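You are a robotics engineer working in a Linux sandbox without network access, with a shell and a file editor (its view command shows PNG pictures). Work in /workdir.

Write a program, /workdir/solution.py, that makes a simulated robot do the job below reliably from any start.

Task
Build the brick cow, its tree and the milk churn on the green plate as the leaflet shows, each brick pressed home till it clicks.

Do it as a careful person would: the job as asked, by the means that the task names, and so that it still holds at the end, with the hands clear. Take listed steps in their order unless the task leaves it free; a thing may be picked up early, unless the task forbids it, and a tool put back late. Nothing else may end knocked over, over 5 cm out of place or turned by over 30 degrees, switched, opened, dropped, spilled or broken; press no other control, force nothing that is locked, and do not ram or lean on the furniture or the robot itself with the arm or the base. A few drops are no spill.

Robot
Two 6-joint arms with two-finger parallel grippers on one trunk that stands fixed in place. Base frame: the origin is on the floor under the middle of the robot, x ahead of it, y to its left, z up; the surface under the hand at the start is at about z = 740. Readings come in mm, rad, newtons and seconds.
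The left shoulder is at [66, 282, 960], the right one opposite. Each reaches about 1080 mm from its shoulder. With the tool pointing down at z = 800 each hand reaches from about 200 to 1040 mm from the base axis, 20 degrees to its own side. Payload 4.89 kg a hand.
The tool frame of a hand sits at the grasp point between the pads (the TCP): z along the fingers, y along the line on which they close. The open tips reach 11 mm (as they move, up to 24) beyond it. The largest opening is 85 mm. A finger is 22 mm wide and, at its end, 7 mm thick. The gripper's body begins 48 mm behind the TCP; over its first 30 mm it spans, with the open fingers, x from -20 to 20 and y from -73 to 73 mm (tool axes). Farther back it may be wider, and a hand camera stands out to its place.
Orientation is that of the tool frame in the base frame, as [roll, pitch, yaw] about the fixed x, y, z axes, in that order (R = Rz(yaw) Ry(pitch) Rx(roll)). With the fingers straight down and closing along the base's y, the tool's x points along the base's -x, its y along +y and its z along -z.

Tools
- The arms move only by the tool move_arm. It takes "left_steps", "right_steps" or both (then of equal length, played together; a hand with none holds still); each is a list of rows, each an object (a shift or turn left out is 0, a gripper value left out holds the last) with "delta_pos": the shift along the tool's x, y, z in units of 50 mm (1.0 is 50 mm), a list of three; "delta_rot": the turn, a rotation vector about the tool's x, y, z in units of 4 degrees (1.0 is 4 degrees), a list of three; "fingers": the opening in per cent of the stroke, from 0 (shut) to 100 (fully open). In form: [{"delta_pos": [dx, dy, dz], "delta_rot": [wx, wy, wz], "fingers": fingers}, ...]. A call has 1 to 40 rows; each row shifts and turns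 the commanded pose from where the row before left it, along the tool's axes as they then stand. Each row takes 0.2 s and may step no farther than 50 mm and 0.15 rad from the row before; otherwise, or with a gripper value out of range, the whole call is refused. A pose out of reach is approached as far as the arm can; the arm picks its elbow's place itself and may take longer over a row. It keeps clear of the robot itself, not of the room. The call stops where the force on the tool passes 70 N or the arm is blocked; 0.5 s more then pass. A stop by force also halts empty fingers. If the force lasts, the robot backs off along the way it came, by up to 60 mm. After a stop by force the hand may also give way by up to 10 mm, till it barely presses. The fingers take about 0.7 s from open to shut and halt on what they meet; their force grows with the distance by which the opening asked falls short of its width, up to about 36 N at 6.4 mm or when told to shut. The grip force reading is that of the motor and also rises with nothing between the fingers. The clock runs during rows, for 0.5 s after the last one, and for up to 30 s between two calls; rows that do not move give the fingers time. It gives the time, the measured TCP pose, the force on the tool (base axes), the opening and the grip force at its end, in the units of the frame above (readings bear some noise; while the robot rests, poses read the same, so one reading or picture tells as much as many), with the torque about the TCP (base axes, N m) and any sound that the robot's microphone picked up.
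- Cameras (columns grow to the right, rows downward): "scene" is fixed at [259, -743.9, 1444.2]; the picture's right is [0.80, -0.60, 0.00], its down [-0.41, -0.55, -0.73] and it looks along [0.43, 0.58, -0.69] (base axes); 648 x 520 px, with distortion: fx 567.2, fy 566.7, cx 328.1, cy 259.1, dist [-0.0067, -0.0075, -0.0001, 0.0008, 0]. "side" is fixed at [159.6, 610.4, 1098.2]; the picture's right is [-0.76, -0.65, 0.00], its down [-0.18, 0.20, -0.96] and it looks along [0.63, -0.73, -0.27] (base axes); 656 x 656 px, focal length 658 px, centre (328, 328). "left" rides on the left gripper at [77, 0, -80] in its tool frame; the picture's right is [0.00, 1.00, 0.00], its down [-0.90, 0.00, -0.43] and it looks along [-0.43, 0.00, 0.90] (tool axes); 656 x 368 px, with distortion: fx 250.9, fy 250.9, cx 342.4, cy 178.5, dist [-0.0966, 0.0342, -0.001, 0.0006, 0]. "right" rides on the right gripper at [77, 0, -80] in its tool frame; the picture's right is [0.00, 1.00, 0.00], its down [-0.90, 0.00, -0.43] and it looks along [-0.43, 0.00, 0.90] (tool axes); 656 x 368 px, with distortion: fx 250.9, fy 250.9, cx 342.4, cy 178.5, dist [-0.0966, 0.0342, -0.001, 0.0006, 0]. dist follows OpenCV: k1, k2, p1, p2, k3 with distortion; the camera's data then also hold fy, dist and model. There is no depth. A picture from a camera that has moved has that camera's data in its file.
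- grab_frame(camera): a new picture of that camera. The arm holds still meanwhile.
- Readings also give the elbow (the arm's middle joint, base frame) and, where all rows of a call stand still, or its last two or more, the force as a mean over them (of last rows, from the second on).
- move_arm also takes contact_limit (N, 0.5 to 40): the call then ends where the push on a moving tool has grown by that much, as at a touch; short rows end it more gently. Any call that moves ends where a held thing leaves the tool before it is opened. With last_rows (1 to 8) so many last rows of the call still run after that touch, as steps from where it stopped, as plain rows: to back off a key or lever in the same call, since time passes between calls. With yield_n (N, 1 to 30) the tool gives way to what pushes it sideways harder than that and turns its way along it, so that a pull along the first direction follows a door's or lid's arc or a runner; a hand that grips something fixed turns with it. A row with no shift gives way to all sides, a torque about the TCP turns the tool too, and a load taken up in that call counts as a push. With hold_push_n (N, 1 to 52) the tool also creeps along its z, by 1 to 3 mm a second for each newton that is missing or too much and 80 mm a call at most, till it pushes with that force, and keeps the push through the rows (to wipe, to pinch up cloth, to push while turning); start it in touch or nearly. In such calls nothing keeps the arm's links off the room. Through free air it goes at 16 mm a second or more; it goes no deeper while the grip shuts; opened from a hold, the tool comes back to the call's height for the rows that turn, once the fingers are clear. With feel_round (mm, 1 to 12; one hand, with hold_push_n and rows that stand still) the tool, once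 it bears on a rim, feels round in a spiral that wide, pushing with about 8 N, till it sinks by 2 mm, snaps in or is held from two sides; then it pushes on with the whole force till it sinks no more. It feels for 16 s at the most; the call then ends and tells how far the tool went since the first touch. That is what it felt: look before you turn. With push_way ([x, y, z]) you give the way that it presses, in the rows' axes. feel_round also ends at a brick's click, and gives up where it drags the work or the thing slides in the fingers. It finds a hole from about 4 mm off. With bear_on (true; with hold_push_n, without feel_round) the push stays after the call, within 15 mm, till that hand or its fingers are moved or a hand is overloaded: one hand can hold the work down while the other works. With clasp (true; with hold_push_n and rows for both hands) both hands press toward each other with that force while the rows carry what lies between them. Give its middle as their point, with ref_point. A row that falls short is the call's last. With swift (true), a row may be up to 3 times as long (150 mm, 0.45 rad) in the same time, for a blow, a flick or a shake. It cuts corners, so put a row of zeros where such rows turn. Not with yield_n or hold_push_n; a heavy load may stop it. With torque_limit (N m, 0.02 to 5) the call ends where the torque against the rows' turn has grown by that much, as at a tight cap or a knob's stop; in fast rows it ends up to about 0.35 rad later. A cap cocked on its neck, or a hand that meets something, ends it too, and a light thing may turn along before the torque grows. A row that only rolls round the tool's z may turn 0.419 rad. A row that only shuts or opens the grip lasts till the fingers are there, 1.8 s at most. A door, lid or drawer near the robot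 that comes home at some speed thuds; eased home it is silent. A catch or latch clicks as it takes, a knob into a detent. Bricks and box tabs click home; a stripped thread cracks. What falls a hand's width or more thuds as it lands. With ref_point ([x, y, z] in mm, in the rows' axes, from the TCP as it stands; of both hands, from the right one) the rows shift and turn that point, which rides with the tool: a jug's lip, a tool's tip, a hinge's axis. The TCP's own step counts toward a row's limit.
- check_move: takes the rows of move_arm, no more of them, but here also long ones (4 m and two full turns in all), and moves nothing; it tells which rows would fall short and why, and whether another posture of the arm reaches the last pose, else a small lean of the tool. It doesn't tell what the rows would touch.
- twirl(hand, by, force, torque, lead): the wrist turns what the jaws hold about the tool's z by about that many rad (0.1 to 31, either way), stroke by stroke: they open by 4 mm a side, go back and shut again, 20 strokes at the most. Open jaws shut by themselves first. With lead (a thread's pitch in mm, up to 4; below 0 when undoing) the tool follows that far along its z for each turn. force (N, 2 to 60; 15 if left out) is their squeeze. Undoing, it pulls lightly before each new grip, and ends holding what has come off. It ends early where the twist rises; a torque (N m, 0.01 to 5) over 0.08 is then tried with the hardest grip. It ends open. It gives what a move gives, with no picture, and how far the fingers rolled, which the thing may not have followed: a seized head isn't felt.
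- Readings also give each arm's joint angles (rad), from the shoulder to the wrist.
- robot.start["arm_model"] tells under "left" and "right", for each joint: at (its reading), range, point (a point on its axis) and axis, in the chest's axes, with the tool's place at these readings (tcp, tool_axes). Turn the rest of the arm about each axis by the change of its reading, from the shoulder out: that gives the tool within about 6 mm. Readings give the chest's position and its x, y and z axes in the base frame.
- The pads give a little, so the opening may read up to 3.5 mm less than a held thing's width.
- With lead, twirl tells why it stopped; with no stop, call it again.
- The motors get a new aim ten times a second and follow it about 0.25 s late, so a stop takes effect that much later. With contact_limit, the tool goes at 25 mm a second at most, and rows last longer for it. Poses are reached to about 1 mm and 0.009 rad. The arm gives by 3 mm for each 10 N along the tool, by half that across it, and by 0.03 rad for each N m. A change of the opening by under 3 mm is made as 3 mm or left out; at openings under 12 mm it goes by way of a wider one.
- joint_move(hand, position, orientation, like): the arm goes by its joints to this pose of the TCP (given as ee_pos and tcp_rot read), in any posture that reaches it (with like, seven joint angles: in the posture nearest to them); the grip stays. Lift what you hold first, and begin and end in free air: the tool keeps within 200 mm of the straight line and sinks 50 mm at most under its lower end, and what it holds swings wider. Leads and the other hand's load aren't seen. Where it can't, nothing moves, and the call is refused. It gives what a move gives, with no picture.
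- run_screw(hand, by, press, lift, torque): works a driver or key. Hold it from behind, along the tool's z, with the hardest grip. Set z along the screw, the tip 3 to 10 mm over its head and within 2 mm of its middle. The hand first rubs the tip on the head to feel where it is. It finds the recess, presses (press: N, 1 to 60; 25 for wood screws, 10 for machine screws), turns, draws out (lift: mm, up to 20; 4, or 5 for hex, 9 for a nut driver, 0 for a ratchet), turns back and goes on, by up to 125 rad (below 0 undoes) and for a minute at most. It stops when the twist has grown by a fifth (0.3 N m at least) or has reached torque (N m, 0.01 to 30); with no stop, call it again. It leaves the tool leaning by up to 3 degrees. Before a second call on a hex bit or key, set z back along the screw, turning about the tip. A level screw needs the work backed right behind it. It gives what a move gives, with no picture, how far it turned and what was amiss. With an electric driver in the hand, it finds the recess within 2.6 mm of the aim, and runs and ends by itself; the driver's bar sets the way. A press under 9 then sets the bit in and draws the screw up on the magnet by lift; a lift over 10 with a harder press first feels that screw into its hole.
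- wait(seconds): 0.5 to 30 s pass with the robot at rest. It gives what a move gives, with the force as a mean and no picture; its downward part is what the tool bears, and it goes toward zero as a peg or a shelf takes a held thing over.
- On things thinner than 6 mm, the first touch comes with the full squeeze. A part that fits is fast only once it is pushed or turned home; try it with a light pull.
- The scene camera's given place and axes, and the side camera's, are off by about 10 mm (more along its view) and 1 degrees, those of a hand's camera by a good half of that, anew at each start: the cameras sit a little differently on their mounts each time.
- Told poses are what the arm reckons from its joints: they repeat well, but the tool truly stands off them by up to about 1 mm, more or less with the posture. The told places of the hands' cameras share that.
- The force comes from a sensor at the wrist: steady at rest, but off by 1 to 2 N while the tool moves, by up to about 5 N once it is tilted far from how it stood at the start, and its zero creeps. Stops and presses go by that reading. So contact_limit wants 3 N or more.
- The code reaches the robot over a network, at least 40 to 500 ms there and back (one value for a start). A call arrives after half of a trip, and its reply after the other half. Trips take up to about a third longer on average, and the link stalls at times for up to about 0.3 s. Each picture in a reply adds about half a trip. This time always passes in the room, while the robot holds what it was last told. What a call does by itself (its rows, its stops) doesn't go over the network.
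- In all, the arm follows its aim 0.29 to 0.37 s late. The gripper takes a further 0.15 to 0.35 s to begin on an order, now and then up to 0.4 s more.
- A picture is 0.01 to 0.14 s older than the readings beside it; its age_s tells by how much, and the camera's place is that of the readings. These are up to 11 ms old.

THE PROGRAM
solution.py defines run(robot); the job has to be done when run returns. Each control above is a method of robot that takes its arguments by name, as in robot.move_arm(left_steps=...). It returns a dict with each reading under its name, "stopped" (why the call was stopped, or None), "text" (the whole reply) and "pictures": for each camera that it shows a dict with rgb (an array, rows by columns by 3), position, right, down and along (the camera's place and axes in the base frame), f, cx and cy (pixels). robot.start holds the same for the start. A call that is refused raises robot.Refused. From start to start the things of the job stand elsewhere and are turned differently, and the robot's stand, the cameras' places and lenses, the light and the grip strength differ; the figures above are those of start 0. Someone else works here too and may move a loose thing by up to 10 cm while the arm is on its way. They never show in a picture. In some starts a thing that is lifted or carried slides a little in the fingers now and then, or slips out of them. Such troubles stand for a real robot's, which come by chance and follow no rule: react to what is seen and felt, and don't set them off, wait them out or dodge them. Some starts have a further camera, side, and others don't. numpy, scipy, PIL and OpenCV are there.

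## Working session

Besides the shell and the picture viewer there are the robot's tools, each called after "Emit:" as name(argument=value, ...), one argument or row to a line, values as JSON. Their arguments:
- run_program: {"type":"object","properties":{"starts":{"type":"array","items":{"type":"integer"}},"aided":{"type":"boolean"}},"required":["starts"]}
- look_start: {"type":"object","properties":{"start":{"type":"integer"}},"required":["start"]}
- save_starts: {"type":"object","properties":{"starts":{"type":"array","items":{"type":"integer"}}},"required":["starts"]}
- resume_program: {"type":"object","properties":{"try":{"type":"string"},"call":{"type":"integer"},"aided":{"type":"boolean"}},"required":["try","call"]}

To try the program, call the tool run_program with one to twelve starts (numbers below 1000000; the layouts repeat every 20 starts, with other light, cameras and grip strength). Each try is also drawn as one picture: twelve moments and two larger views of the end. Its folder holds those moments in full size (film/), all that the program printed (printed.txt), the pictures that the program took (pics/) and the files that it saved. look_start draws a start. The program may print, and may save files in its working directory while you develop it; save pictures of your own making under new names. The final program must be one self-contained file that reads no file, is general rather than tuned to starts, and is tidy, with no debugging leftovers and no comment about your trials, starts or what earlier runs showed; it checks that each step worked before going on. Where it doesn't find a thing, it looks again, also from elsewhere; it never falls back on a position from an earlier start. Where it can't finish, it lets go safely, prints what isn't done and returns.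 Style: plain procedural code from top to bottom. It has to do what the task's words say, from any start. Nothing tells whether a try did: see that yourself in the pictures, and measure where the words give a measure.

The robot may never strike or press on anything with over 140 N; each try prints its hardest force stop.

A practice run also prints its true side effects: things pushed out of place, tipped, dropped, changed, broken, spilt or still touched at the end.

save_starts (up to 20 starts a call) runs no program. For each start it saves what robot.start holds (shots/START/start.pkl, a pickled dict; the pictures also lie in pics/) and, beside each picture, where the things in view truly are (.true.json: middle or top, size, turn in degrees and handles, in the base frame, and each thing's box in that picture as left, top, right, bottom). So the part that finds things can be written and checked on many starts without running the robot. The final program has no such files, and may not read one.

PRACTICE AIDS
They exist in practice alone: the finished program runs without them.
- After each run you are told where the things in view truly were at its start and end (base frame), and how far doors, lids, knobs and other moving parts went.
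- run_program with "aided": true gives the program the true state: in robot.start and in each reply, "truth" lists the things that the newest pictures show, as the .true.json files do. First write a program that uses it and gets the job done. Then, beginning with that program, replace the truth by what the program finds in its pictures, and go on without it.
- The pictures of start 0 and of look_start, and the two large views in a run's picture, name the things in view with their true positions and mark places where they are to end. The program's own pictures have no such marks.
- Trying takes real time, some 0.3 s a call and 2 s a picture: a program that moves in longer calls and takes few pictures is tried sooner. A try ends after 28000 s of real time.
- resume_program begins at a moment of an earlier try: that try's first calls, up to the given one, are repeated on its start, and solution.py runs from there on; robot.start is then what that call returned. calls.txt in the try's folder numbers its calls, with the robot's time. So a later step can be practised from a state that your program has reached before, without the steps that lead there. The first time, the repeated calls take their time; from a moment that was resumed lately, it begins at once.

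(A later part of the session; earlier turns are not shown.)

```bash
cd /workdir && ls && wc -l src/* && cat build.sh && cat src/1_head.py src/2_arm.py
```

```text
__pycache__
build.sh
dev
pics
runs
shots
solution.py
src
start0
  205 src/1_head.py
  120 src/2_arm.py
  320 src/3_see.py
   87 src/4_survey.py
  158 src/5_plan.py
  201 src/6_act.py
   60 src/7_main.py
 1151 total
#!/bin/bash
cd /workdir
if [ "$1" = final ]; then cat src/[1-9]_*.py | grep -v '# DEV$' > solution.py
else (cat src/[1-9]_*.py dev/trace.py dev/rec.py; [ -n "$2" ] && cat "$2") > solution.py; fi
python3 -m py_compile solution.py && wc -l solution.py
"""Builds the brick cow, its tree and the milk churn on the green plate.

The hand cameras survey the table and are calibrated on the plate's studs. Each
brick is then found again from close by, gripped, lined up over its studs and
pressed till it clicks. Lengths are in mm, angles in rad, poses are 4 x 4 matrices.
"""
import cv2
import numpy as np
from scipy.optimize import least_squares, linear_sum_assignment
from scipy.spatial.transform import Rotation

PITCH, BRICK, THIN = 16.0, 19.2, 6.4
STUD_HEIGHT, STUD_RADIUS, HOLE_RADIUS = 4.5, 4.7, 2.7

# Colour, shape, studs along x, studs along y, height. A part's frame is at the middle of its underside.
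PLATE = 'green base plate'
KINDS = {
    PLATE: ('green', 'box', 12, 8, THIN),
    'black 2x2': ('black', 'box', 2, 2, BRICK),
    'white 2x2': ('pale', 'box', 2, 2, BRICK),
    'white 2x4': ('pale', 'box', 4, 2, BRICK),
    'white 2x6': ('pale', 'box', 6, 2, BRICK),
    'white 2x4 plate': ('pale', 'box', 4, 2, THIN),
    'brown 2x2': ('brown', 'box', 2, 2, BRICK),
    'brown 2x3': ('brown', 'box', 3, 2, BRICK),
    'brown 2x4': ('brown', 'box', 4, 2, BRICK),
    'brown round': ('brown', 'round', 2, 2, BRICK),
    'red 2x3': ('red', 'box', 3, 2, BRICK),
    'pink slope': ('pink', 'slope', 2, 2, BRICK),
    'yellow round': ('yellow', 'round', 1, 1, BRICK),
    'grey round': ('pale', 'round', 2, 2, BRICK),
    'lime 4x4 plate': ('lime', 'box', 4, 4, THIN),
    'lime 2x2': ('lime', 'box', 2, 2, BRICK),
}

# The leaflet, in its order: the part, its middle in studs from the plate's corner,
# the height of its underside over the plate in bricks, and its quarter turns.
LEAFLET = [
    ('black 2x2', 1, 2, 0, 0), ('black 2x2', 5, 2, 0, 0),
    ('white 2x2', 1, 2, 1, 0), ('white 2x2', 5, 2, 1, 0),
    ('white 2x6', 3, 2, 2, 0),
    ('brown 2x2', 1, 2, 3, 0), ('white 2x2', 3, 2, 3, 0), ('brown 2x3', 5.5, 2, 3, 0),
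    ('red 2x3', 5.5, 2, 4, 0), ('white 2x4 plate', 2, 2, 4, 0),
    ('white 2x4', 6, 2, 5, 0),
    ('brown 2x4', 5, 2, 6, 1), ('pink slope', 7, 2, 6, 0),
    ('yellow round', 5.5, 0.5, 7, 0), ('yellow round', 5.5, 3.5, 7, 0),
    ('brown round', 10, 6, 0, 0), ('grey round', 11, 1, 0, 0),
    ('brown round', 10, 6, 1, 0),
    ('lime 4x4 plate', 10, 6, 2, 0),
    ('lime 2x2', 10, 6, 7 / 3, 0),
]

SIDE = {'left': 1, 'right': -1}
TABLE_GUESS = 740.0
GRID_X, GRID_Y = np.arange(280.0, 1200, 2), np.arange(-850.0, 850, 2)
CAMERA_MOUNT = np.array([[0, -0.90278, -0.43010, 77], [1, 0, 0, 0], [0, -0.43010, 0.90278, -80], [0, 0, 0, 1]])

# What the program knows as it goes; run() fills it.
state = {}
inv = np.linalg.inv


# ---------------------------------------------------------------- poses and shapes

def frame(position, rotation):
    pose = np.eye(4)
    pose[:3, :3], pose[:3, 3] = rotation.as_matrix(), position
    return pose


def flat(x, y, z, yaw=0.0):
    c, s = np.cos(yaw), np.sin(yaw)
    return np.array([[c, -s, 0, x], [s, c, 0, y], [0, 0, 1, z], [0, 0, 0, 1]])


def stance(x, y, z, yaw=0.0, tilt=0.0):
    """A tool pose with the fingers down, or tilted towards the yaw's direction, and the camera behind them."""
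    return frame((x, y, z), Rotation.from_euler('yz', [np.pi - tilt, yaw]))


def nudge(six):
    return frame(six[:3], Rotation.from_rotvec(six[3:6]))


def six_of(pose):
    return np.r_[pose[:3, 3], Rotation.from_matrix(pose[:3, :3]).as_rotvec()]


def carry(pose, points):
    return points @ pose[:3, :3].T + pose[:3, 3]


def wrap(angle):
    return (angle + np.pi) % (2 * np.pi) - np.pi


def heading(pose):
    return np.arctan2(-pose[0, 1], pose[1, 1])


def half_size(kind):
    return np.array(KINDS[kind][2:4]) * PITCH / 2 - 0.1


def symmetry(kind):
    """The smallest turn that leaves a part looking the same."""
    _, shape, along, across, _ = KINDS[kind]
    return 2 * np.pi if shape == 'slope' else np.pi / 2 if along == across else np.pi


def studs_of(kind, every_cell=False):
    _, shape, along, across, _ = KINDS[kind]
    cells = PITCH * np.array([[i - (along - 1) / 2, j - (across - 1) / 2] for i in range(along) for j in range(across)])
    return cells[cells[:, 0] < 0] if shape == 'slope' and not every_cell else cells


def outside(kind, xy):
    """How far points of a part's own frame lie outside its footprint; below 0 inside."""
    if KINDS[kind][1] == 'round':
        return np.hypot(xy[..., 0], xy[..., 1]) - half_size(kind)[0]
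    over = np.abs(xy[..., :2]) - half_size(kind)
    return np.linalg.norm(np.maximum(over, 0), axis=-1) + np.minimum(over.max(-1), 0)


def circle(count):
    angles = (np.arange(count) + 0.5) * 2 * np.pi / count
    return np.stack([np.cos(angles), np.sin(angles)], 1)


def top_outline(kind):
    """Points round a part's level top, 2 mm apart, and their outward normals."""
    shape, (a, b) = KINDS[kind][1], half_size(kind)
    if shape == 'round':
        normals = circle(int(np.pi * a))
        return a * normals, normals
    front = 0 if shape == 'slope' else a
    edge = [(x, s * b, 0, s) for s in (-1, 1) for x in np.arange(2 - a, front - 1, 2)]
    edge += [(x, y, s, 0) for x, s in ((-a, -1), (front, 1)) for y in np.arange(2 - b, b - 1, 2)]
    return np.array(edge)[:, :2], np.array(edge)[:, 2:]


def box_corners(low, high):
    return np.array([[x, y, z] for x in (low[0], high[0]) for y in (low[1], high[1]) for z in (low[2], high[2])], float)


def part_corners(kind, pose):
    return carry(pose, box_corners((*-half_size(kind), 0), (*half_size(kind), KINDS[kind][4] + STUD_HEIGHT)))


def box_skin(low, high, spacing):
    axes = [np.linspace(a, b, 2 + int(abs(b - a) / spacing)) for a, b in zip(low, high)]
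    grid = np.stack(np.meshgrid(*axes), -1).reshape(-1, 3)
    return grid[((grid == low) | (grid == high)).any(1)]


def fingertip(opening):
    """How far the fingertips reach beyond the TCP."""
    return np.sqrt(57 ** 2 - (opening / 2 - 6) ** 2) - 32.8


def gripper_boxes(opening):
    """Boxes in the tool frame that hold the pads, the knuckles, the body, the wrist and the camera."""
    tip, half = fingertip(opening), opening / 2
    boxes = [((-11, s * half, tip - 38), (11, s * (half + 7.5), tip)) for s in (-1, 1)]
    boxes += [((-11, s * half, tip - 38), (11, s * (half + 12), tip - 24)) for s in (-1, 1)]
    boxes += [((-20, s * half, tip - 62), (20, s * (half + 32), tip - 36)) for s in (-1, 1)]
    return boxes + [((-20, -75, -103), (20, 75, -48)), ((-56, -45, -300), (45, 45, -84)), ((38, -22, -116), (97, 22, -84))]


def built_parts():
    return [(kind, state['plate'] @ seat) for kind, seat in state['built']]


def obstacles(without=None):
    """All that stands on the table, as kinds and poses; a thing not recognised stands as a cluster of pegs."""
    things = [(part['kind'], part['pose']) for part in state['loose'] if part is not without]
    things += [('yellow round', flat(*cell, state['table'] + 13)) for cells in state['strays'] for cell in cells[::25]]
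    return things + ([] if state['plate'] is None else [(PLATE, state['plate'])] + built_parts())


def hand_skin(opening, held=None):
    """Points all over the gripper, and over the part that it holds, in the tool frame."""
    opening = round(opening)
    if opening not in state['skins']:
        state['skins'][opening] = np.vstack([box_skin(*box, 3 if i < 2 else 8) for i, box in enumerate(gripper_boxes(opening))])
    if held is None:
        return state['skins'][opening]
    half = half_size(held['kind'])
    return np.vstack([state['skins'][opening], carry(held['grip'], box_skin((*-half, 0), (*half, 1), 6))])


def clearance(pose, skin, things):
    """The room between these points of the tool and the things or the leaning leaflet; room above counts threefold."""
    points = carry(pose, skin)
    foot = state['foot'][np.searchsorted(GRID_Y[:-1], points[:, 1])]
    room = (foot + 0.55 * (points[:, 2] - state['table']) - points[:, 0]).min() - 6
    for kind, place in things:
        top = place[2, 3] + KINDS[kind][4]
        if np.hypot(*(place - pose)[:2, 3]) < 170 + half_size(kind)[0] and top > pose[2, 3] - 80:
            low = points[points[:, 2] < top + 15]
            if len(low):
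                beside, above = outside(kind, carry(inv(place), low)), 3 * (low[:, 2] - top)
                room = min(room, np.maximum(beside, above).min(), np.maximum(beside + 3.2, above - 3 * STUD_HEIGHT).min())
    return room


# ---------------------------------------------------------------- the arms

def arm_span(hand, pose):
    """How far the upper arm and forearm have to stretch for this tool pose, and which way the arm then points."""
    wrist = pose[:3, 3] - 242.2 * pose[:3, 2] - (60, 420 * SIDE[hand], 960)
    azimuth = np.arctan2(wrist[1], wrist[0]) + SIDE[hand] * np.arcsin(134 / max(np.hypot(*wrist[:2]), 134))
    normal = np.array([-np.sin(azimuth), np.cos(azimuth), 0])
    link = np.cross(pose[:3, 2], normal)
    joint = wrist - 100 * link / np.linalg.norm(link)
    return np.linalg.norm(joint - (joint @ normal) * normal), azimuth


def reachable(hand, pose):
    span, azimuth = arm_span(hand, pose)
    return 250 < span < 805 and abs(wrap(heading(pose) - azimuth)) < 2.7 and SIDE[hand] * pose[1, 3] > -270


def drawn_in(hand, pose):
    """The pose, shifted towards the shoulder as far as the arm's length asks."""
    while arm_span(hand, pose)[0] > 804:
        azimuth = arm_span(hand, pose)[1]
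        pose = flat(-3 * np.cos(azimuth), -3 * np.sin(azimuth), 0) @ pose
    return pose


def raised(pose, by):
    return flat(0, 0, by) @ pose


def reading(hand, name):
    return state['reply'][f'{hand}_{name}']


def tool(hand):
    return frame(reading(hand, 'ee_pos'), Rotation.from_euler('xyz', reading(hand, 'tcp_rot')))


def between(hand, start, goal, step=45):
    """Poses along the straight way, one for each row, turning the way round that the wrist allows."""
    yaws = [azimuth + wrap(heading(pose) - azimuth) for pose in (start, goal) for azimuth in [arm_span(hand, pose)[1]]]
    first, last = (flat(0, 0, 0, -yaw) @ pose for yaw, pose in zip(yaws, (start, goal)))
    lean, shift, turn = six_of(inv(first) @ last)[3:], (goal - start)[:3, 3], yaws[1] - yaws[0]
    count = int(max(np.linalg.norm(shift) / step, np.hypot(turn, np.linalg.norm(lean)) / 0.135)) + 1
    return [flat(*(start[:3, 3] + t * shift), yaws[0] + t * turn)
            @ frame((0, 0, 0), Rotation.from_matrix(first[:3, :3]) * Rotation.from_rotvec(t * lean))
            for t in np.arange(1, count + 1) / count]


def send(hand, rows, **limits):
    """Plays rows, 40 to a call. False if a call was stopped."""
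    for first in range(0, len(rows), 40):
        state['reply'] = state['robot'].move_arm(**{hand + '_steps': rows[first:first + 40]}, **limits)
        if state['reply'].get('heard') or state['reply']['stopped']: trace('reply', state['reply'].get('heard'), state['reply']['stopped'])  # DEV
        if state['reply']['stopped']:
            state['aim'][hand] = tool(hand)
            return False
    return True


def move(hand, *goals, opening=None, pressing=False, step=45, **limits):
    """Goes through the poses in straight lines. The rows count from the last aim, which a pressing tool lags behind."""
    poses = [state['aim'][hand]]
    for goal in goals:
        poses += between(hand, poses[-1], goal, step)
    rows = [{'delta_pos': (six[:3] / 50).tolist(), 'delta_rot': (np.degrees(six[3:]) / 4).tolist()}
            for six in (six_of(inv(a) @ b) for a, b in zip(poses, poses[1:]))]
    if opening is not None:
        rows[0]['fingers'] = min(100.0, opening / 0.851)
    state['aim'][hand] = goals[-1]
    if not send(hand, rows + [{}], **limits):
        return False
    miss = six_of(inv(goals[-1]) @ tool(hand))
    arrived = np.linalg.norm(miss[:3]) < 2.5 and np.linalg.norm(miss[3:]) < 0.03
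    if not pressing:
        state['aim'][hand] = goals[-1] @ nudge(miss / 2 if arrived else miss)
        if not arrived: trace('!missed', hand, miss, goals[-1][:3, 3], state['reply']['text'][-200:] if 'text' in state['reply'] else '')  # DEV
    return arrived or pressing


def set_fingers(hand, opening):
    send(hand, [{'fingers': min(100.0, opening / 0.851)}])
    return reading(hand, 'gripper_width')


def holding():
    """Whether the fingers still have the part between them."""
    held = state['held']
    return held is not None and abs(reading(held['hand'], 'gripper_width') - held['width']) < 4


def travel(hand, goal, opening=None):
    """Up, across and down to the goal, as low as all that stands on the table allows."""
    if hand != state['busy']:
        park()
        state['busy'] = hand
    skin = hand_skin(max(reading(hand, 'gripper_width'), opening or 0), state['held'])
    things = obstacles()
    for _ in range(2):
        start = state['aim'][hand]
        for height in state['table'] + np.arange(55, 330, 15):
            way = [drawn_in(hand, raised(pose, max(0, height - pose[2, 3]))) for pose in (start, goal)]
            if all(clearance(pose, skin, things) > 20 for pose in way[:1] + between(hand, *way, 20)):
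                break
        if way[0][2, 3] > start[2, 3] + 1 and opening is not None:
            move(hand, way.pop(0))
        way = [pose for pose in way if min(abs(pose - end).max() for end in (start, goal)) > 1]
        if move(hand, *way, goal, opening=opening):
            return True
        if state['held'] is not None and not holding():
            break
    return False


def park():
    hand = state['busy']
    if hand is not None:
        travel(hand, stance(500, 540 * SIDE[hand], 1000))
    state['busy'] = None
```

```bash
cd /workdir && cat src/3_see.py src/4_survey.py
```

```text
# ---------------------------------------------------------------- pictures

# Log colour against the bare table: red over green, blue over green and brightness, each with its spread.
TINTS = {
    'table': ((0.02, -0.02, -0.15), (0.07, 0.085, 0.45)),
    'pale': ((-0.09, 0.29, -0.15), (0.07, 0.08, 0.45)),
    'black': ((-0.02, 0.20, -1.90), (0.10, 0.14, 0.35)),
    'brown': ((0.43, -0.30, -1.30), (0.12, 0.17, 0.35)),
    'red': ((1.45, 0.07, -1.20), (0.30, 0.20, 0.40)),
    'pink': ((0.35, 0.42, -0.10), (0.14, 0.12, 0.35)),
    'yellow': ((0.32, -1.25, -0.80), (0.13, 0.35, 0.40)),
    'lime': ((-0.33, -1.25, -0.70), (0.10, 0.35, 0.40)),
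    'green': ((-1.30, -0.58, -1.20), (0.28, 0.20, 0.45)),
}


def tint_of(rgb):
    logs = np.log(cv2.GaussianBlur(rgb, (0, 0), 1.0) + 12)
    return np.dstack([logs[..., 0] - logs[..., 1], logs[..., 2] - logs[..., 1], logs.mean(-1)])


def look(hand):
    """Takes a picture and keeps with it the pose of the tool and the colour class of each pixel."""
    picture = state['robot'].grab_frame(camera=hand)['pictures'][hand]
    axes = np.array([picture['right'], picture['down'], picture['along']]).T
    rgb = picture['rgb'].astype(np.float32)
    tint = tint_of(rgb)
    wood = tint[(abs(tint[..., 0] - 0.17) < 0.17) & (abs(tint[..., 1] + 0.42) < 0.25) & (tint[..., 2] > 4)]
    if len(wood) > 3000:
        state['wood'][hand] = np.median(wood[wood[:, 2] >= np.median(wood[:, 2])], axis=0)
    tint -= state['wood'][hand]
    misfit = [(((tint - np.float32(mean)) / np.float32(spread)) ** 2).sum(-1) + 2 * np.log(np.prod(spread))
              for mean, spread in TINTS.values()]
    view = {'hand': hand, 'opening': reading(hand, 'gripper_width'),
            'tool': frame(reading(hand, 'ee_pos'), Rotation.from_matrix(axes @ CAMERA_MOUNT[:3, :3].T)),
            'image': cv2.GaussianBlur(16 * np.sqrt(rgb + 4), (0, 0), 0.6), 'colour': np.uint8(np.argmin(misfit, axis=0)),
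            'focal': np.array([picture['f'], picture.get('fy', picture['f'])]),
            'centre': np.array([picture['cx'], picture['cy']]), 'dist': np.array(picture.get('dist', np.zeros(5)))}
    return masked(view)


def camera_of(view):
    return view['tool'] @ state['mount'][view['hand']]


def pixels(view, points):
    """Where points of the camera's own frame fall in the picture."""
    depth = np.maximum(points[..., 2], 1e-3)
    x, y = np.clip(points[..., 0] / depth, -2, 2), np.clip(points[..., 1] / depth, -2, 2)
    k1, k2, p1, p2, k3 = view['dist']
    r = x * x + y * y
    radial = 1 + r * (k1 + r * (k2 + r * k3))
    bent = [x * radial + 2 * p1 * x * y + p2 * (r + 2 * x * x), y * radial + p1 * (r + 2 * y * y) + 2 * p2 * x * y]
    return np.stack(bent, -1) * view['focal'] + view['centre']


def sample(image, uv):
    uv = uv.astype(np.float32)
    return cv2.remap(image, uv[..., 0], uv[..., 1], cv2.INTER_LINEAR)


def masked(view, parts=()):
    """The view, with all that the gripper and these parts cover marked as unseen."""
    mask = np.ones(view['colour'].shape, np.uint8)
    boxes = [carry(view['tool'], box_corners(*box)) for box in gripper_boxes(view['opening'])[:7]]
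    for corners in boxes + [part_corners(*part) for part in parts]:
        points = carry(inv(camera_of(view)), (corners[:, None] + corners[None]).reshape(-1, 3) / 2)
        if points[:, 2].min() > 0:
            cv2.fillConvexPoly(mask, cv2.convexHull(pixels(view, points).round().astype(np.int32)), 0)
    return {**view, 'seen': cv2.erode(mask, np.ones((5, 5), np.uint8), borderValue=0).astype(np.float32)}


def painted(view, colour):
    return (view['colour'] == list(TINTS).index(colour)).astype(np.float32)


def from_above(views, xs, ys, z, layers):
    """Resamples each view on a level grid; gives the mean of layers(view, uv), the nearest views counting most."""
    grid = np.stack(np.meshgrid(xs, ys, [z], indexing='ij'), -1)[:, :, 0]
    total, weights = 0.0, np.zeros(grid.shape[:2], np.float32)
    for view in views:
        camera = camera_of(view)
        steep = (camera[2, 3] - z) / np.linalg.norm(grid - camera[:3, 3], axis=-1)
        if steep.max() > 0.6:
            uv = pixels(view, carry(inv(camera), grid))
            weight = (sample(view['seen'], uv) > 0.99) * np.maximum(steep - 0.55, 0) ** 2
            if weight.any():
                total = total + layers(view, uv) * weight[..., None]
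                weights += weight
    return (total / np.maximum(weights, 1e-9)[..., None]).astype(np.float32), weights


# ---------------------------------------------------------------- finding parts

def stud_layer(view, uv):
    """How much each spot looks like a bright ring round a dark hole, from -1 to 1."""
    grey = sample(view['image'], uv).mean(-1)
    radius = np.hypot(*np.mgrid[-4:5, -4:5])
    disc = (radius < 4.3) / np.float32((radius < 4.3).sum())
    ring = np.tanh(radius - HOLE_RADIUS)
    ring -= (ring * disc).sum()
    ring /= np.sqrt((ring ** 2 * disc).sum())
    variance = cv2.filter2D(grey ** 2, -1, disc) - cv2.filter2D(grey, -1, disc) ** 2
    return (cv2.filter2D(grey, -1, ring * disc) / np.sqrt(np.maximum(variance, 0) + 6))[..., None]


def top_layers(view, uv, colour):
    """The edges' direction as cosine and sine of its double, and 1 or -1 for having the colour or not."""
    image = sample(view['image'], uv)
    gx, gy = np.gradient(image, axis=(0, 1))
    strength = (gx * gx + gy * gy).sum(-1) + 60
    return np.dstack([(gx * gx - gy * gy).sum(-1) / strength, 2 * (gx * gy).sum(-1) / strength,
                      2 * sample(painted(view, colour), uv) - 1])


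def scan(views, kind, places, z, yaws=None):
    """Tries an upright part at each place and yaw. Gives the best one's merit, its share of full evidence and its pose."""
    colour, _, _, _, height = KINDS[kind]
    reach = np.linalg.norm(half_size(kind))
    if yaws is None:
        yaws = np.arange(0, symmetry(kind), 2.5 / reach)
    low = np.floor(places.min(0) - reach - 12)
    xs, ys = (np.arange(a, b + reach + 12) for a, b in zip(low, places.max(0)))
    holes = from_above(views, xs, ys, z + height + STUD_HEIGHT, lambda view, uv: stud_layer(view, uv) - 0.25)[0]
    tops = from_above(views, xs, ys, z + height, lambda view, uv: top_layers(view, uv, colour))[0]
    if tops.shape[-1] < 3:
        return 0.0, 0.0, flat(*places[0], z)
    holes, (cosine, sine, dye) = holes.ravel(), tops.reshape(-1, 3).T.copy()
    studs, (rim, normals) = studs_of(kind), top_outline(kind)
    face = (studs_of(kind, True)[:, None] + 6 * circle(4)).reshape(-1, 2)
    face = face[outside(kind, face) < -1]
    index = np.round(places - low).astype(int) @ [len(ys), 1]
    best = (-np.inf, None)
    for yaw in yaws:
        turn = flat(0, 0, 0, yaw)[:2, :2].T
        at_studs, at_rim, at_face = (index[:, None] + np.round(points @ turn).astype(int) @ [len(ys), 1]
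                                     for points in (studs, rim, face))
        double = 2 * (np.arctan2(normals[:, 1], normals[:, 0]) + yaw)
        score = 2 * holes[at_studs].sum(1) + 0.12 * dye[at_face].sum(1)
        score += 0.08 * (cosine[at_rim] @ np.cos(double) + sine[at_rim] @ np.sin(double) - 0.35 * len(rim))
        if score.max() > best[0]:
            best = (score.max(), flat(*places[score.argmax()], z, yaw))
    share = max(best[0], 0) / (1.5 * len(studs) + 0.12 * len(face) + 0.052 * len(rim))
    return best[0] * share, share, best[1]


def square_round(xy, span):
    steps = np.arange(-span, span + 1)
    return np.round(xy[:2]) + np.stack(np.meshgrid(steps, steps), -1).reshape(-1, 2)


def edge_model(kind, pose=np.eye(4)):
    """A part's stud holes and top outline as rows of point, outward normal and 1 for a hole."""
    studs, height = studs_of(kind), KINDS[kind][4]
    ring = circle(8 if kind == PLATE else 16)
    rows = [(*(stud + HOLE_RADIUS * n), height + STUD_HEIGHT, *n, 0, 1) for stud in studs for n in ring]
    rows = np.array(rows + [(*point, height, *n, 0, 0) for point, n in zip(*top_outline(kind))])
    return np.c_[carry(pose, rows[:, :3]), rows[:, 3:6] @ pose[:3, :3].T, rows[:, 6]]


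def in_sight(model, eye, parts):
    """Which points of an edge model no body or stud of the parts hides from the eye."""
    free = np.ones(len(model), bool)
    for kind, pose in parts:
        points, height = carry(inv(pose), model[:, :3]), KINDS[kind][4]
        rays = carry(inv(pose), eye) - points
        rays /= np.maximum(rays[:, 2:], 1e-3)
        for level in np.linspace(0, height, 6):
            rise = level - points[:, 2:]
            free &= (rise[:, 0] < 0.5) | (outside(kind, points + rise * rays) > 2)
        for level in height + STUD_HEIGHT * np.array([0.01, 0.5, 1]):
            rise = level - points[:, 2:]
            gaps = np.linalg.norm((points + rise * rays)[:, None, :2] - studs_of(kind), axis=-1).min(1)
            free &= (rise[:, 0] < 0.01) | (gaps > STUD_RADIUS + 1)
    return free


def find_edges(view, model, pose, reach):
    """Seeks each model point's edge along its normal. Gives the spots, the normals in the picture and the strengths."""
    points, normals, hole = model[:, :3], model[:, 3:6], model[:, 6:] > 0
    uv = pixels(view, carry(pose, points))
    along = pixels(view, carry(pose, points + 0.1 * np.cross([0, 0, 1], normals))) - uv
    across = np.c_[-along[:, 1], along[:, 0]] / np.maximum(np.linalg.norm(along, axis=1, keepdims=True), 1e-9)
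    steps = np.arange(-reach - 1, reach + 1.01, 0.5)
    profile = sample(view['image'], uv[:, None] + steps[:, None] * across[:, None])
    slope, steps = profile[:, 2:] - profile[:, :-2], steps[2:-2]
    slope = np.where(hole, slope.sum(-1) / np.sqrt(3), np.linalg.norm(slope, axis=-1))
    before, here, after = slope[:, :-2], slope[:, 1:-1], slope[:, 2:]
    peaks = ((here >= before) & (here > after)) * here
    best = (np.arange(len(uv)), np.argmax(peaks * np.exp(-0.5 * (steps / reach) ** 2), axis=1))
    offset = steps[best[1]] + 0.25 * (before - after)[best] / np.minimum((before - 2 * here + after)[best], -1e-6)
    seen = sample(view['seen'], uv[None])[0] > 0.99
    return uv + offset[:, None] * across, across, np.where(peaks[best] > 2, peaks[best], 0) * seen, seen


def fit(view, parts, pivot, slack, reaches=(3, 2, 1.5, 1.5), within=np.inf, behind=()):
    """Moves the parts as one till their edges lie on the picture's, by about the slack of each of the pivot's six axes.

    Gives that move about the pivot, and the share of the visible points that found their edge.
    Two further unknowns take up how much the blur widens holes and outlines."""
    parts, behind = ([(kind, inv(pivot) @ pose) for kind, pose in group] for group in (parts, behind))
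    start = inv(camera_of(view)) @ pivot
    model = np.vstack([edge_model(*part) for part in parts])
    model = model[np.linalg.norm(model[:, :3], axis=1) < within]
    model = model[in_sight(model, inv(start)[:3, 3], parts + behind)]
    unknowns, widening = np.zeros(8), np.array([model[:, 6], 1 - model[:, 6]])
    if len(model) < 8:
        return unknowns[:6], 0.0
    hold = np.diag(0.5 / np.maximum([*slack, 0.3, 0.3], 1e-7) ** 2)
    for reach in reaches:
        spots, across, strength, seen = find_edges(view, model, start @ nudge(unknowns), reach)
        for _ in range(3):
            miss, *moved = [((pixels(view, carry(start @ nudge(unknowns + step), model[:, :3])) - spots) * across).sum(1)
                            for step in 1e-4 * np.eye(7, 8, -1)]
            slopes = np.vstack([(np.array(moved) - miss) / 1e-4, widening])
            miss += unknowns[6:] @ widening
            weighted = slopes * np.minimum(strength / 12, 1) / (1 + (4 * miss / reach) ** 2)
            unknowns -= np.linalg.solve(weighted @ slopes.T + hold, weighted @ miss + hold @ unknowns)
    return unknowns[:6], ((strength > 0) & (abs(miss) < 0.8)).sum() / max(seen.sum(), 20)


def colour_layers(view, uv):
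    return np.dstack([sample(painted(view, colour), uv) for colour in TINTS])


def colour_map(views):
    """The colour that most views give to each cell of the table's grid; -1 where none sees it."""
    shares, weights = from_above(views, GRID_X, GRID_Y, state['table'] + 12, colour_layers)
    return np.where(weights > 0, shares.argmax(-1), -1)


def patches(mask, least):
    """The cells of each connected patch of the grid that covers at least so many square mm, the largest first."""
    count, labels, stats, _ = cv2.connectedComponentsWithStats(np.uint8(mask))
    found = [np.nonzero(labels == k) for k in range(1, count) if 4 * stats[k, 4] >= least]
    return sorted((np.c_[GRID_X[i], GRID_Y[j]] for i, j in found), key=len, reverse=True)


def cell_of(xy):
    return np.searchsorted(GRID_X[:-1], xy[..., 0]), np.searchsorted(GRID_Y[:-1], xy[..., 1])


def plate_in(colours):
    """The rough pose of a green patch of the plate's size, or None."""
    for cells in patches(colours == list(TINTS).index('green'), 12000):
        middle, sides, angle = cv2.minAreaRect(np.float32(cells))
        if abs(np.sort(sides)[::-1] - 2 * half_size(PLATE)).max() < 25:
            return flat(*middle, state['table'], np.radians(angle + 90 * (sides[1] > sides[0])))
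    return None


def leaflet_foot(colours):
    """For each y of the grid, the x at which the leaflet or the wall begins."""
    solid = np.uint8((colours > 0) & (colours != list(TINTS).index('brown')))
    cv2.fillConvexPoly(solid, cv2.convexHull(np.int32(cell_of(part_corners(PLATE, state['plate']))[::-1]).T.copy()), 0)
    solid = cv2.morphologyEx(solid, cv2.MORPH_CLOSE, np.ones((3, 3)))
    cv2.drawContours(solid, cv2.findContours(solid, cv2.RETR_EXTERNAL, cv2.CHAIN_APPROX_SIMPLE)[0], -1, 1, -1)
    foot = np.full(len(GRID_Y), 2 * GRID_X[-1])
    for cells in patches(cv2.morphologyEx(solid, cv2.MORPH_OPEN, np.ones((25, 25)), borderValue=0), 10000):
        if np.ptp(cells[:, 1]) > 280 and cells[:, 0].mean() > state['plate'][0, 3]:
            np.minimum.at(foot, cell_of(cells)[1], cells[:, 0])
    return cv2.erode(foot[None], np.ones((1, 21)))[0]


def middles(kind, cells):
    """The spots, 1 mm apart, that lie deep enough in a patch to be the middle of such a part."""
    low = cells.min(0) - 6
    mask = np.zeros(np.int32(cells.max(0) - low + 7), np.uint8)
    mask[tuple(np.int32(cells - low).T)] = 1
    mask = cv2.morphologyEx(cv2.dilate(mask, np.ones((3, 3))), cv2.MORPH_CLOSE, np.ones((7, 7)))
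    return low + np.argwhere(cv2.distanceTransform(mask, cv2.DIST_L2, 3) > 0.6 * half_size(kind).min())


def readings_of(views, colour, cells):
    """Splits a patch into parts. For each, gives the merit and pose of every kind that it could be."""
    found = []
    while len(cells) > 30:
        tries = {kind: scan(views, kind, places, state['table']) for kind in KINDS if KINDS[kind][0] == colour
                 for places in [middles(kind, cells)] if len(places)}
        tries = {kind: (merit, pose) for kind, (merit, share, pose) in tries.items() if share > 0.3}
        if not tries:
            break
        best = max(tries, key=lambda kind: tries[kind][0])
        merit, to_part = tries[best][0], inv(tries[best][1])
        found.append({kind: one for kind, one in tries.items()
                      if one[0] > 0.7 * merit and outside(best, (to_part @ one[1])[:2, 3]) < 0})
        cells = cells[outside(best, carry(to_part, np.c_[cells, np.full(len(cells), state['table'])])) > 6]
    return found


def take_stock(views):
    """Renews the list of loose parts in the area that the views show well."""
    views = [masked(view, built_parts()) for view in views]
    colours = colour_map(views)
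    shown = cv2.erode(cv2.morphologyEx(np.uint8(colours >= 0), cv2.MORPH_CLOSE, np.ones((61, 61))), np.ones((25, 25))) > 0
    state['loose'] = [part for part in state['loose'] if not shown[cell_of(part['pose'][:2, 3])]]
    state['strays'] = [cells for cells in state['strays'] if not shown[cell_of(cells.mean(0))]]
    found, unknown = [], []
    for index, colour in list(enumerate(TINTS))[1:-1]:
        mask = np.uint8((colours == index) & (GRID_X[:, None] < state['foot']))
        for cells in patches(cv2.morphologyEx(mask, cv2.MORPH_OPEN, np.ones((4, 4))), 120):
            if len(cells) < 2500 and shown[cell_of(cells.mean(0))]:
                here = readings_of(views, colour, cells)
                found += here
                unknown += [] if here else [cells]
    wanted = [kind for kind, *_ in LEAFLET[len(state['built']):]]
    for part in state['loose']:
        wanted.remove(part['kind'])
    merits = np.array([[one.get(kind, (0,))[0] for kind in wanted] for one in found]).reshape(len(found), len(wanted))
    for row, column in zip(*linear_sum_assignment(merits, maximize=True)):
        if merits[row, column] > 0:
            state['loose'].append({'kind': wanted[column], 'pose': found[row][wanted[column]][1]})
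    if state['safe area'] is None and state['loose']:
        corners = np.vstack([part_corners(*thing) for thing in obstacles()])
        state['safe area'] = cv2.convexHull(np.float32(corners[:, :2]))
    state['strays'] += [cells for cells in unknown if state['safe area'] is not None and len(cells) > 50
                        and cv2.pointPolygonTest(state['safe area'], cells.mean(0).tolist(), True) > -10]
    trace('stock', len(found), len(state['loose']), 'of', 20 - len(state['built']), 'strays', [(c.mean(0).round().tolist(), len(c)) for c in state['strays']])  # DEV


# ---------------------------------------------------------------- looking round

def survey_height():
    return max([state['table'] + 190] + [pose[2, 3] + 80 for _, pose in built_parts()])


def survey(shift=0):
    """Pictures of the whole table in front of the robot, each hand taking its own side."""
    views = []
    columns = [('right', -100), ('right', -350), ('right', -600), ('left', 150), ('left', 400)]
    for number, (hand, y) in enumerate(columns):
        rows = [(470, 0), (590, 0), (710, 0), (830, 0), (830, 0.4)]
        for x, tilt in rows[::-1] if number % 2 else rows:
            if travel(hand, drawn_in(hand, stance(x - abs(shift), y + 2 * shift, survey_height(), 0, tilt))):
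                views.append(look(hand))
    return views


def views_round(xy):
    """Pictures of the table round a spot."""
    hand = state['busy']
    if hand is None or SIDE[hand] * xy[1] < -150 or arm_span(hand, stance(*xy, 800))[0] > 840:
        hand = 'left' if xy[1] > 0 else 'right'
    views = []
    for dx, dy in ((-70, -80), (40, -80), (150, -80), (150, 80), (40, 80), (-70, 80)):
        pose = drawn_in(hand, stance(np.clip(xy[0] + dx, 430, 880), xy[1] + dy, survey_height(), 0, 0.3 * (xy[0] + dx > 880)))
        if clearance(pose, hand_skin(85, state['held']), []) > 10 and travel(hand, pose):
            views.append(look(hand))
    return views


def calibrate(hand):
    """Finds how the hand's camera sits from pictures of the plate's studs. Gives the plate's pose, or None."""
    plate, views, sightings = state['plate'], [], []
    azimuth = arm_span(hand, stance(*plate[:2, 3], 850))[1]
    for yaw, tilt, distance in ((0, 0, 200), (1.1, 0, 170), (1.1, 0.4, 190), (0, 0.4, 170),
                                (0, -0.3, 190), (-1.1, 0, 170), (-1.1, 0.4, 190)):
        pose = stance(0, 0, 0, azimuth + yaw, tilt)
        pose[:3, 3] = plate[:3, 3] - carry(pose @ CAMERA_MOUNT, np.array([0, -0.2, 1]) * (distance + 7))
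        pose = drawn_in(hand, pose)
        while clearance(pose, hand_skin(85), obstacles()) < 25:
            pose = drawn_in(hand, raised(pose, 10))
        if travel(hand, pose):
            views.append(look(hand))
            sightings.append(max((scan(views[-1:], PLATE, square_round(plate[:2, 3], 18), plate[2, 3] + dz,
                                       heading(plate) + np.radians([-3, -1.5, 0, 1.5, 3])) for dz in range(-15, 16, 5)),
                                 key=lambda found: found[0])[2])
    if len(views) < 5:
        return None
    for _ in range(2):
        seen = [inv(camera_of(view)) @ pose @ nudge(fit(view, [(PLATE, pose)], pose, (10, 10, 10, 0.1, 0.1, 0.1), (4, 3, 2, 2, 1.5, 1.5))[0])
                for view, pose in zip(views, sightings)]

        def misses(both):
            return np.concatenate([six_of(inv(plate @ nudge(both[6:])) @ view['tool'] @ CAMERA_MOUNT @ nudge(both) @ pose)
                                   * (1, 1, 0.5, 60, 60, 150) for view, pose in zip(views, seen)])

        best = least_squares(misses, np.zeros(12), loss='soft_l1', f_scale=0.3, x_scale=(1, 1, 1, 0.01, 0.01, 0.01) * 2)
        state['mount'][hand], plate = CAMERA_MOUNT @ nudge(best.x), plate @ nudge(best.x[6:])
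        views, sightings = [masked(view) for view in views], [plate] * len(views)
    trace('calibrated', hand, deg6(nudge(best.x)), 'plate', deg6(plate), 'worst', abs(best.fun).reshape(-1, 6).max(1))  # DEV
    if (abs(best.fun).reshape(-1, 6).max(1) > 0.9).sum() < 2:
        return plate
    state['mount'][hand] = CAMERA_MOUNT
    return None


def get_ready():
    """Surveys the table, calibrates both cameras and lists the loose parts. False if the plate isn't found."""
    state['busy'] = 'left'
    for shift in (0, 50, -50):
        state['plate'] = None
        views = survey(shift)
        colours = colour_map(views)
        state['plate'] = plate_in(colours)
        if state['plate'] is None:
            continue
        state['foot'] = leaflet_foot(colours)
        plates = [calibrate(hand) for hand in ('left', 'right')]
        if all(plate is not None for plate in plates):
            state['plate'], state['table'] = plates[1], np.mean([plate[2, 3] for plate in plates])
            state['foot'] = leaflet_foot(colour_map([masked(view) for view in views]))
            take_stock(views)
            return True
    return False
```

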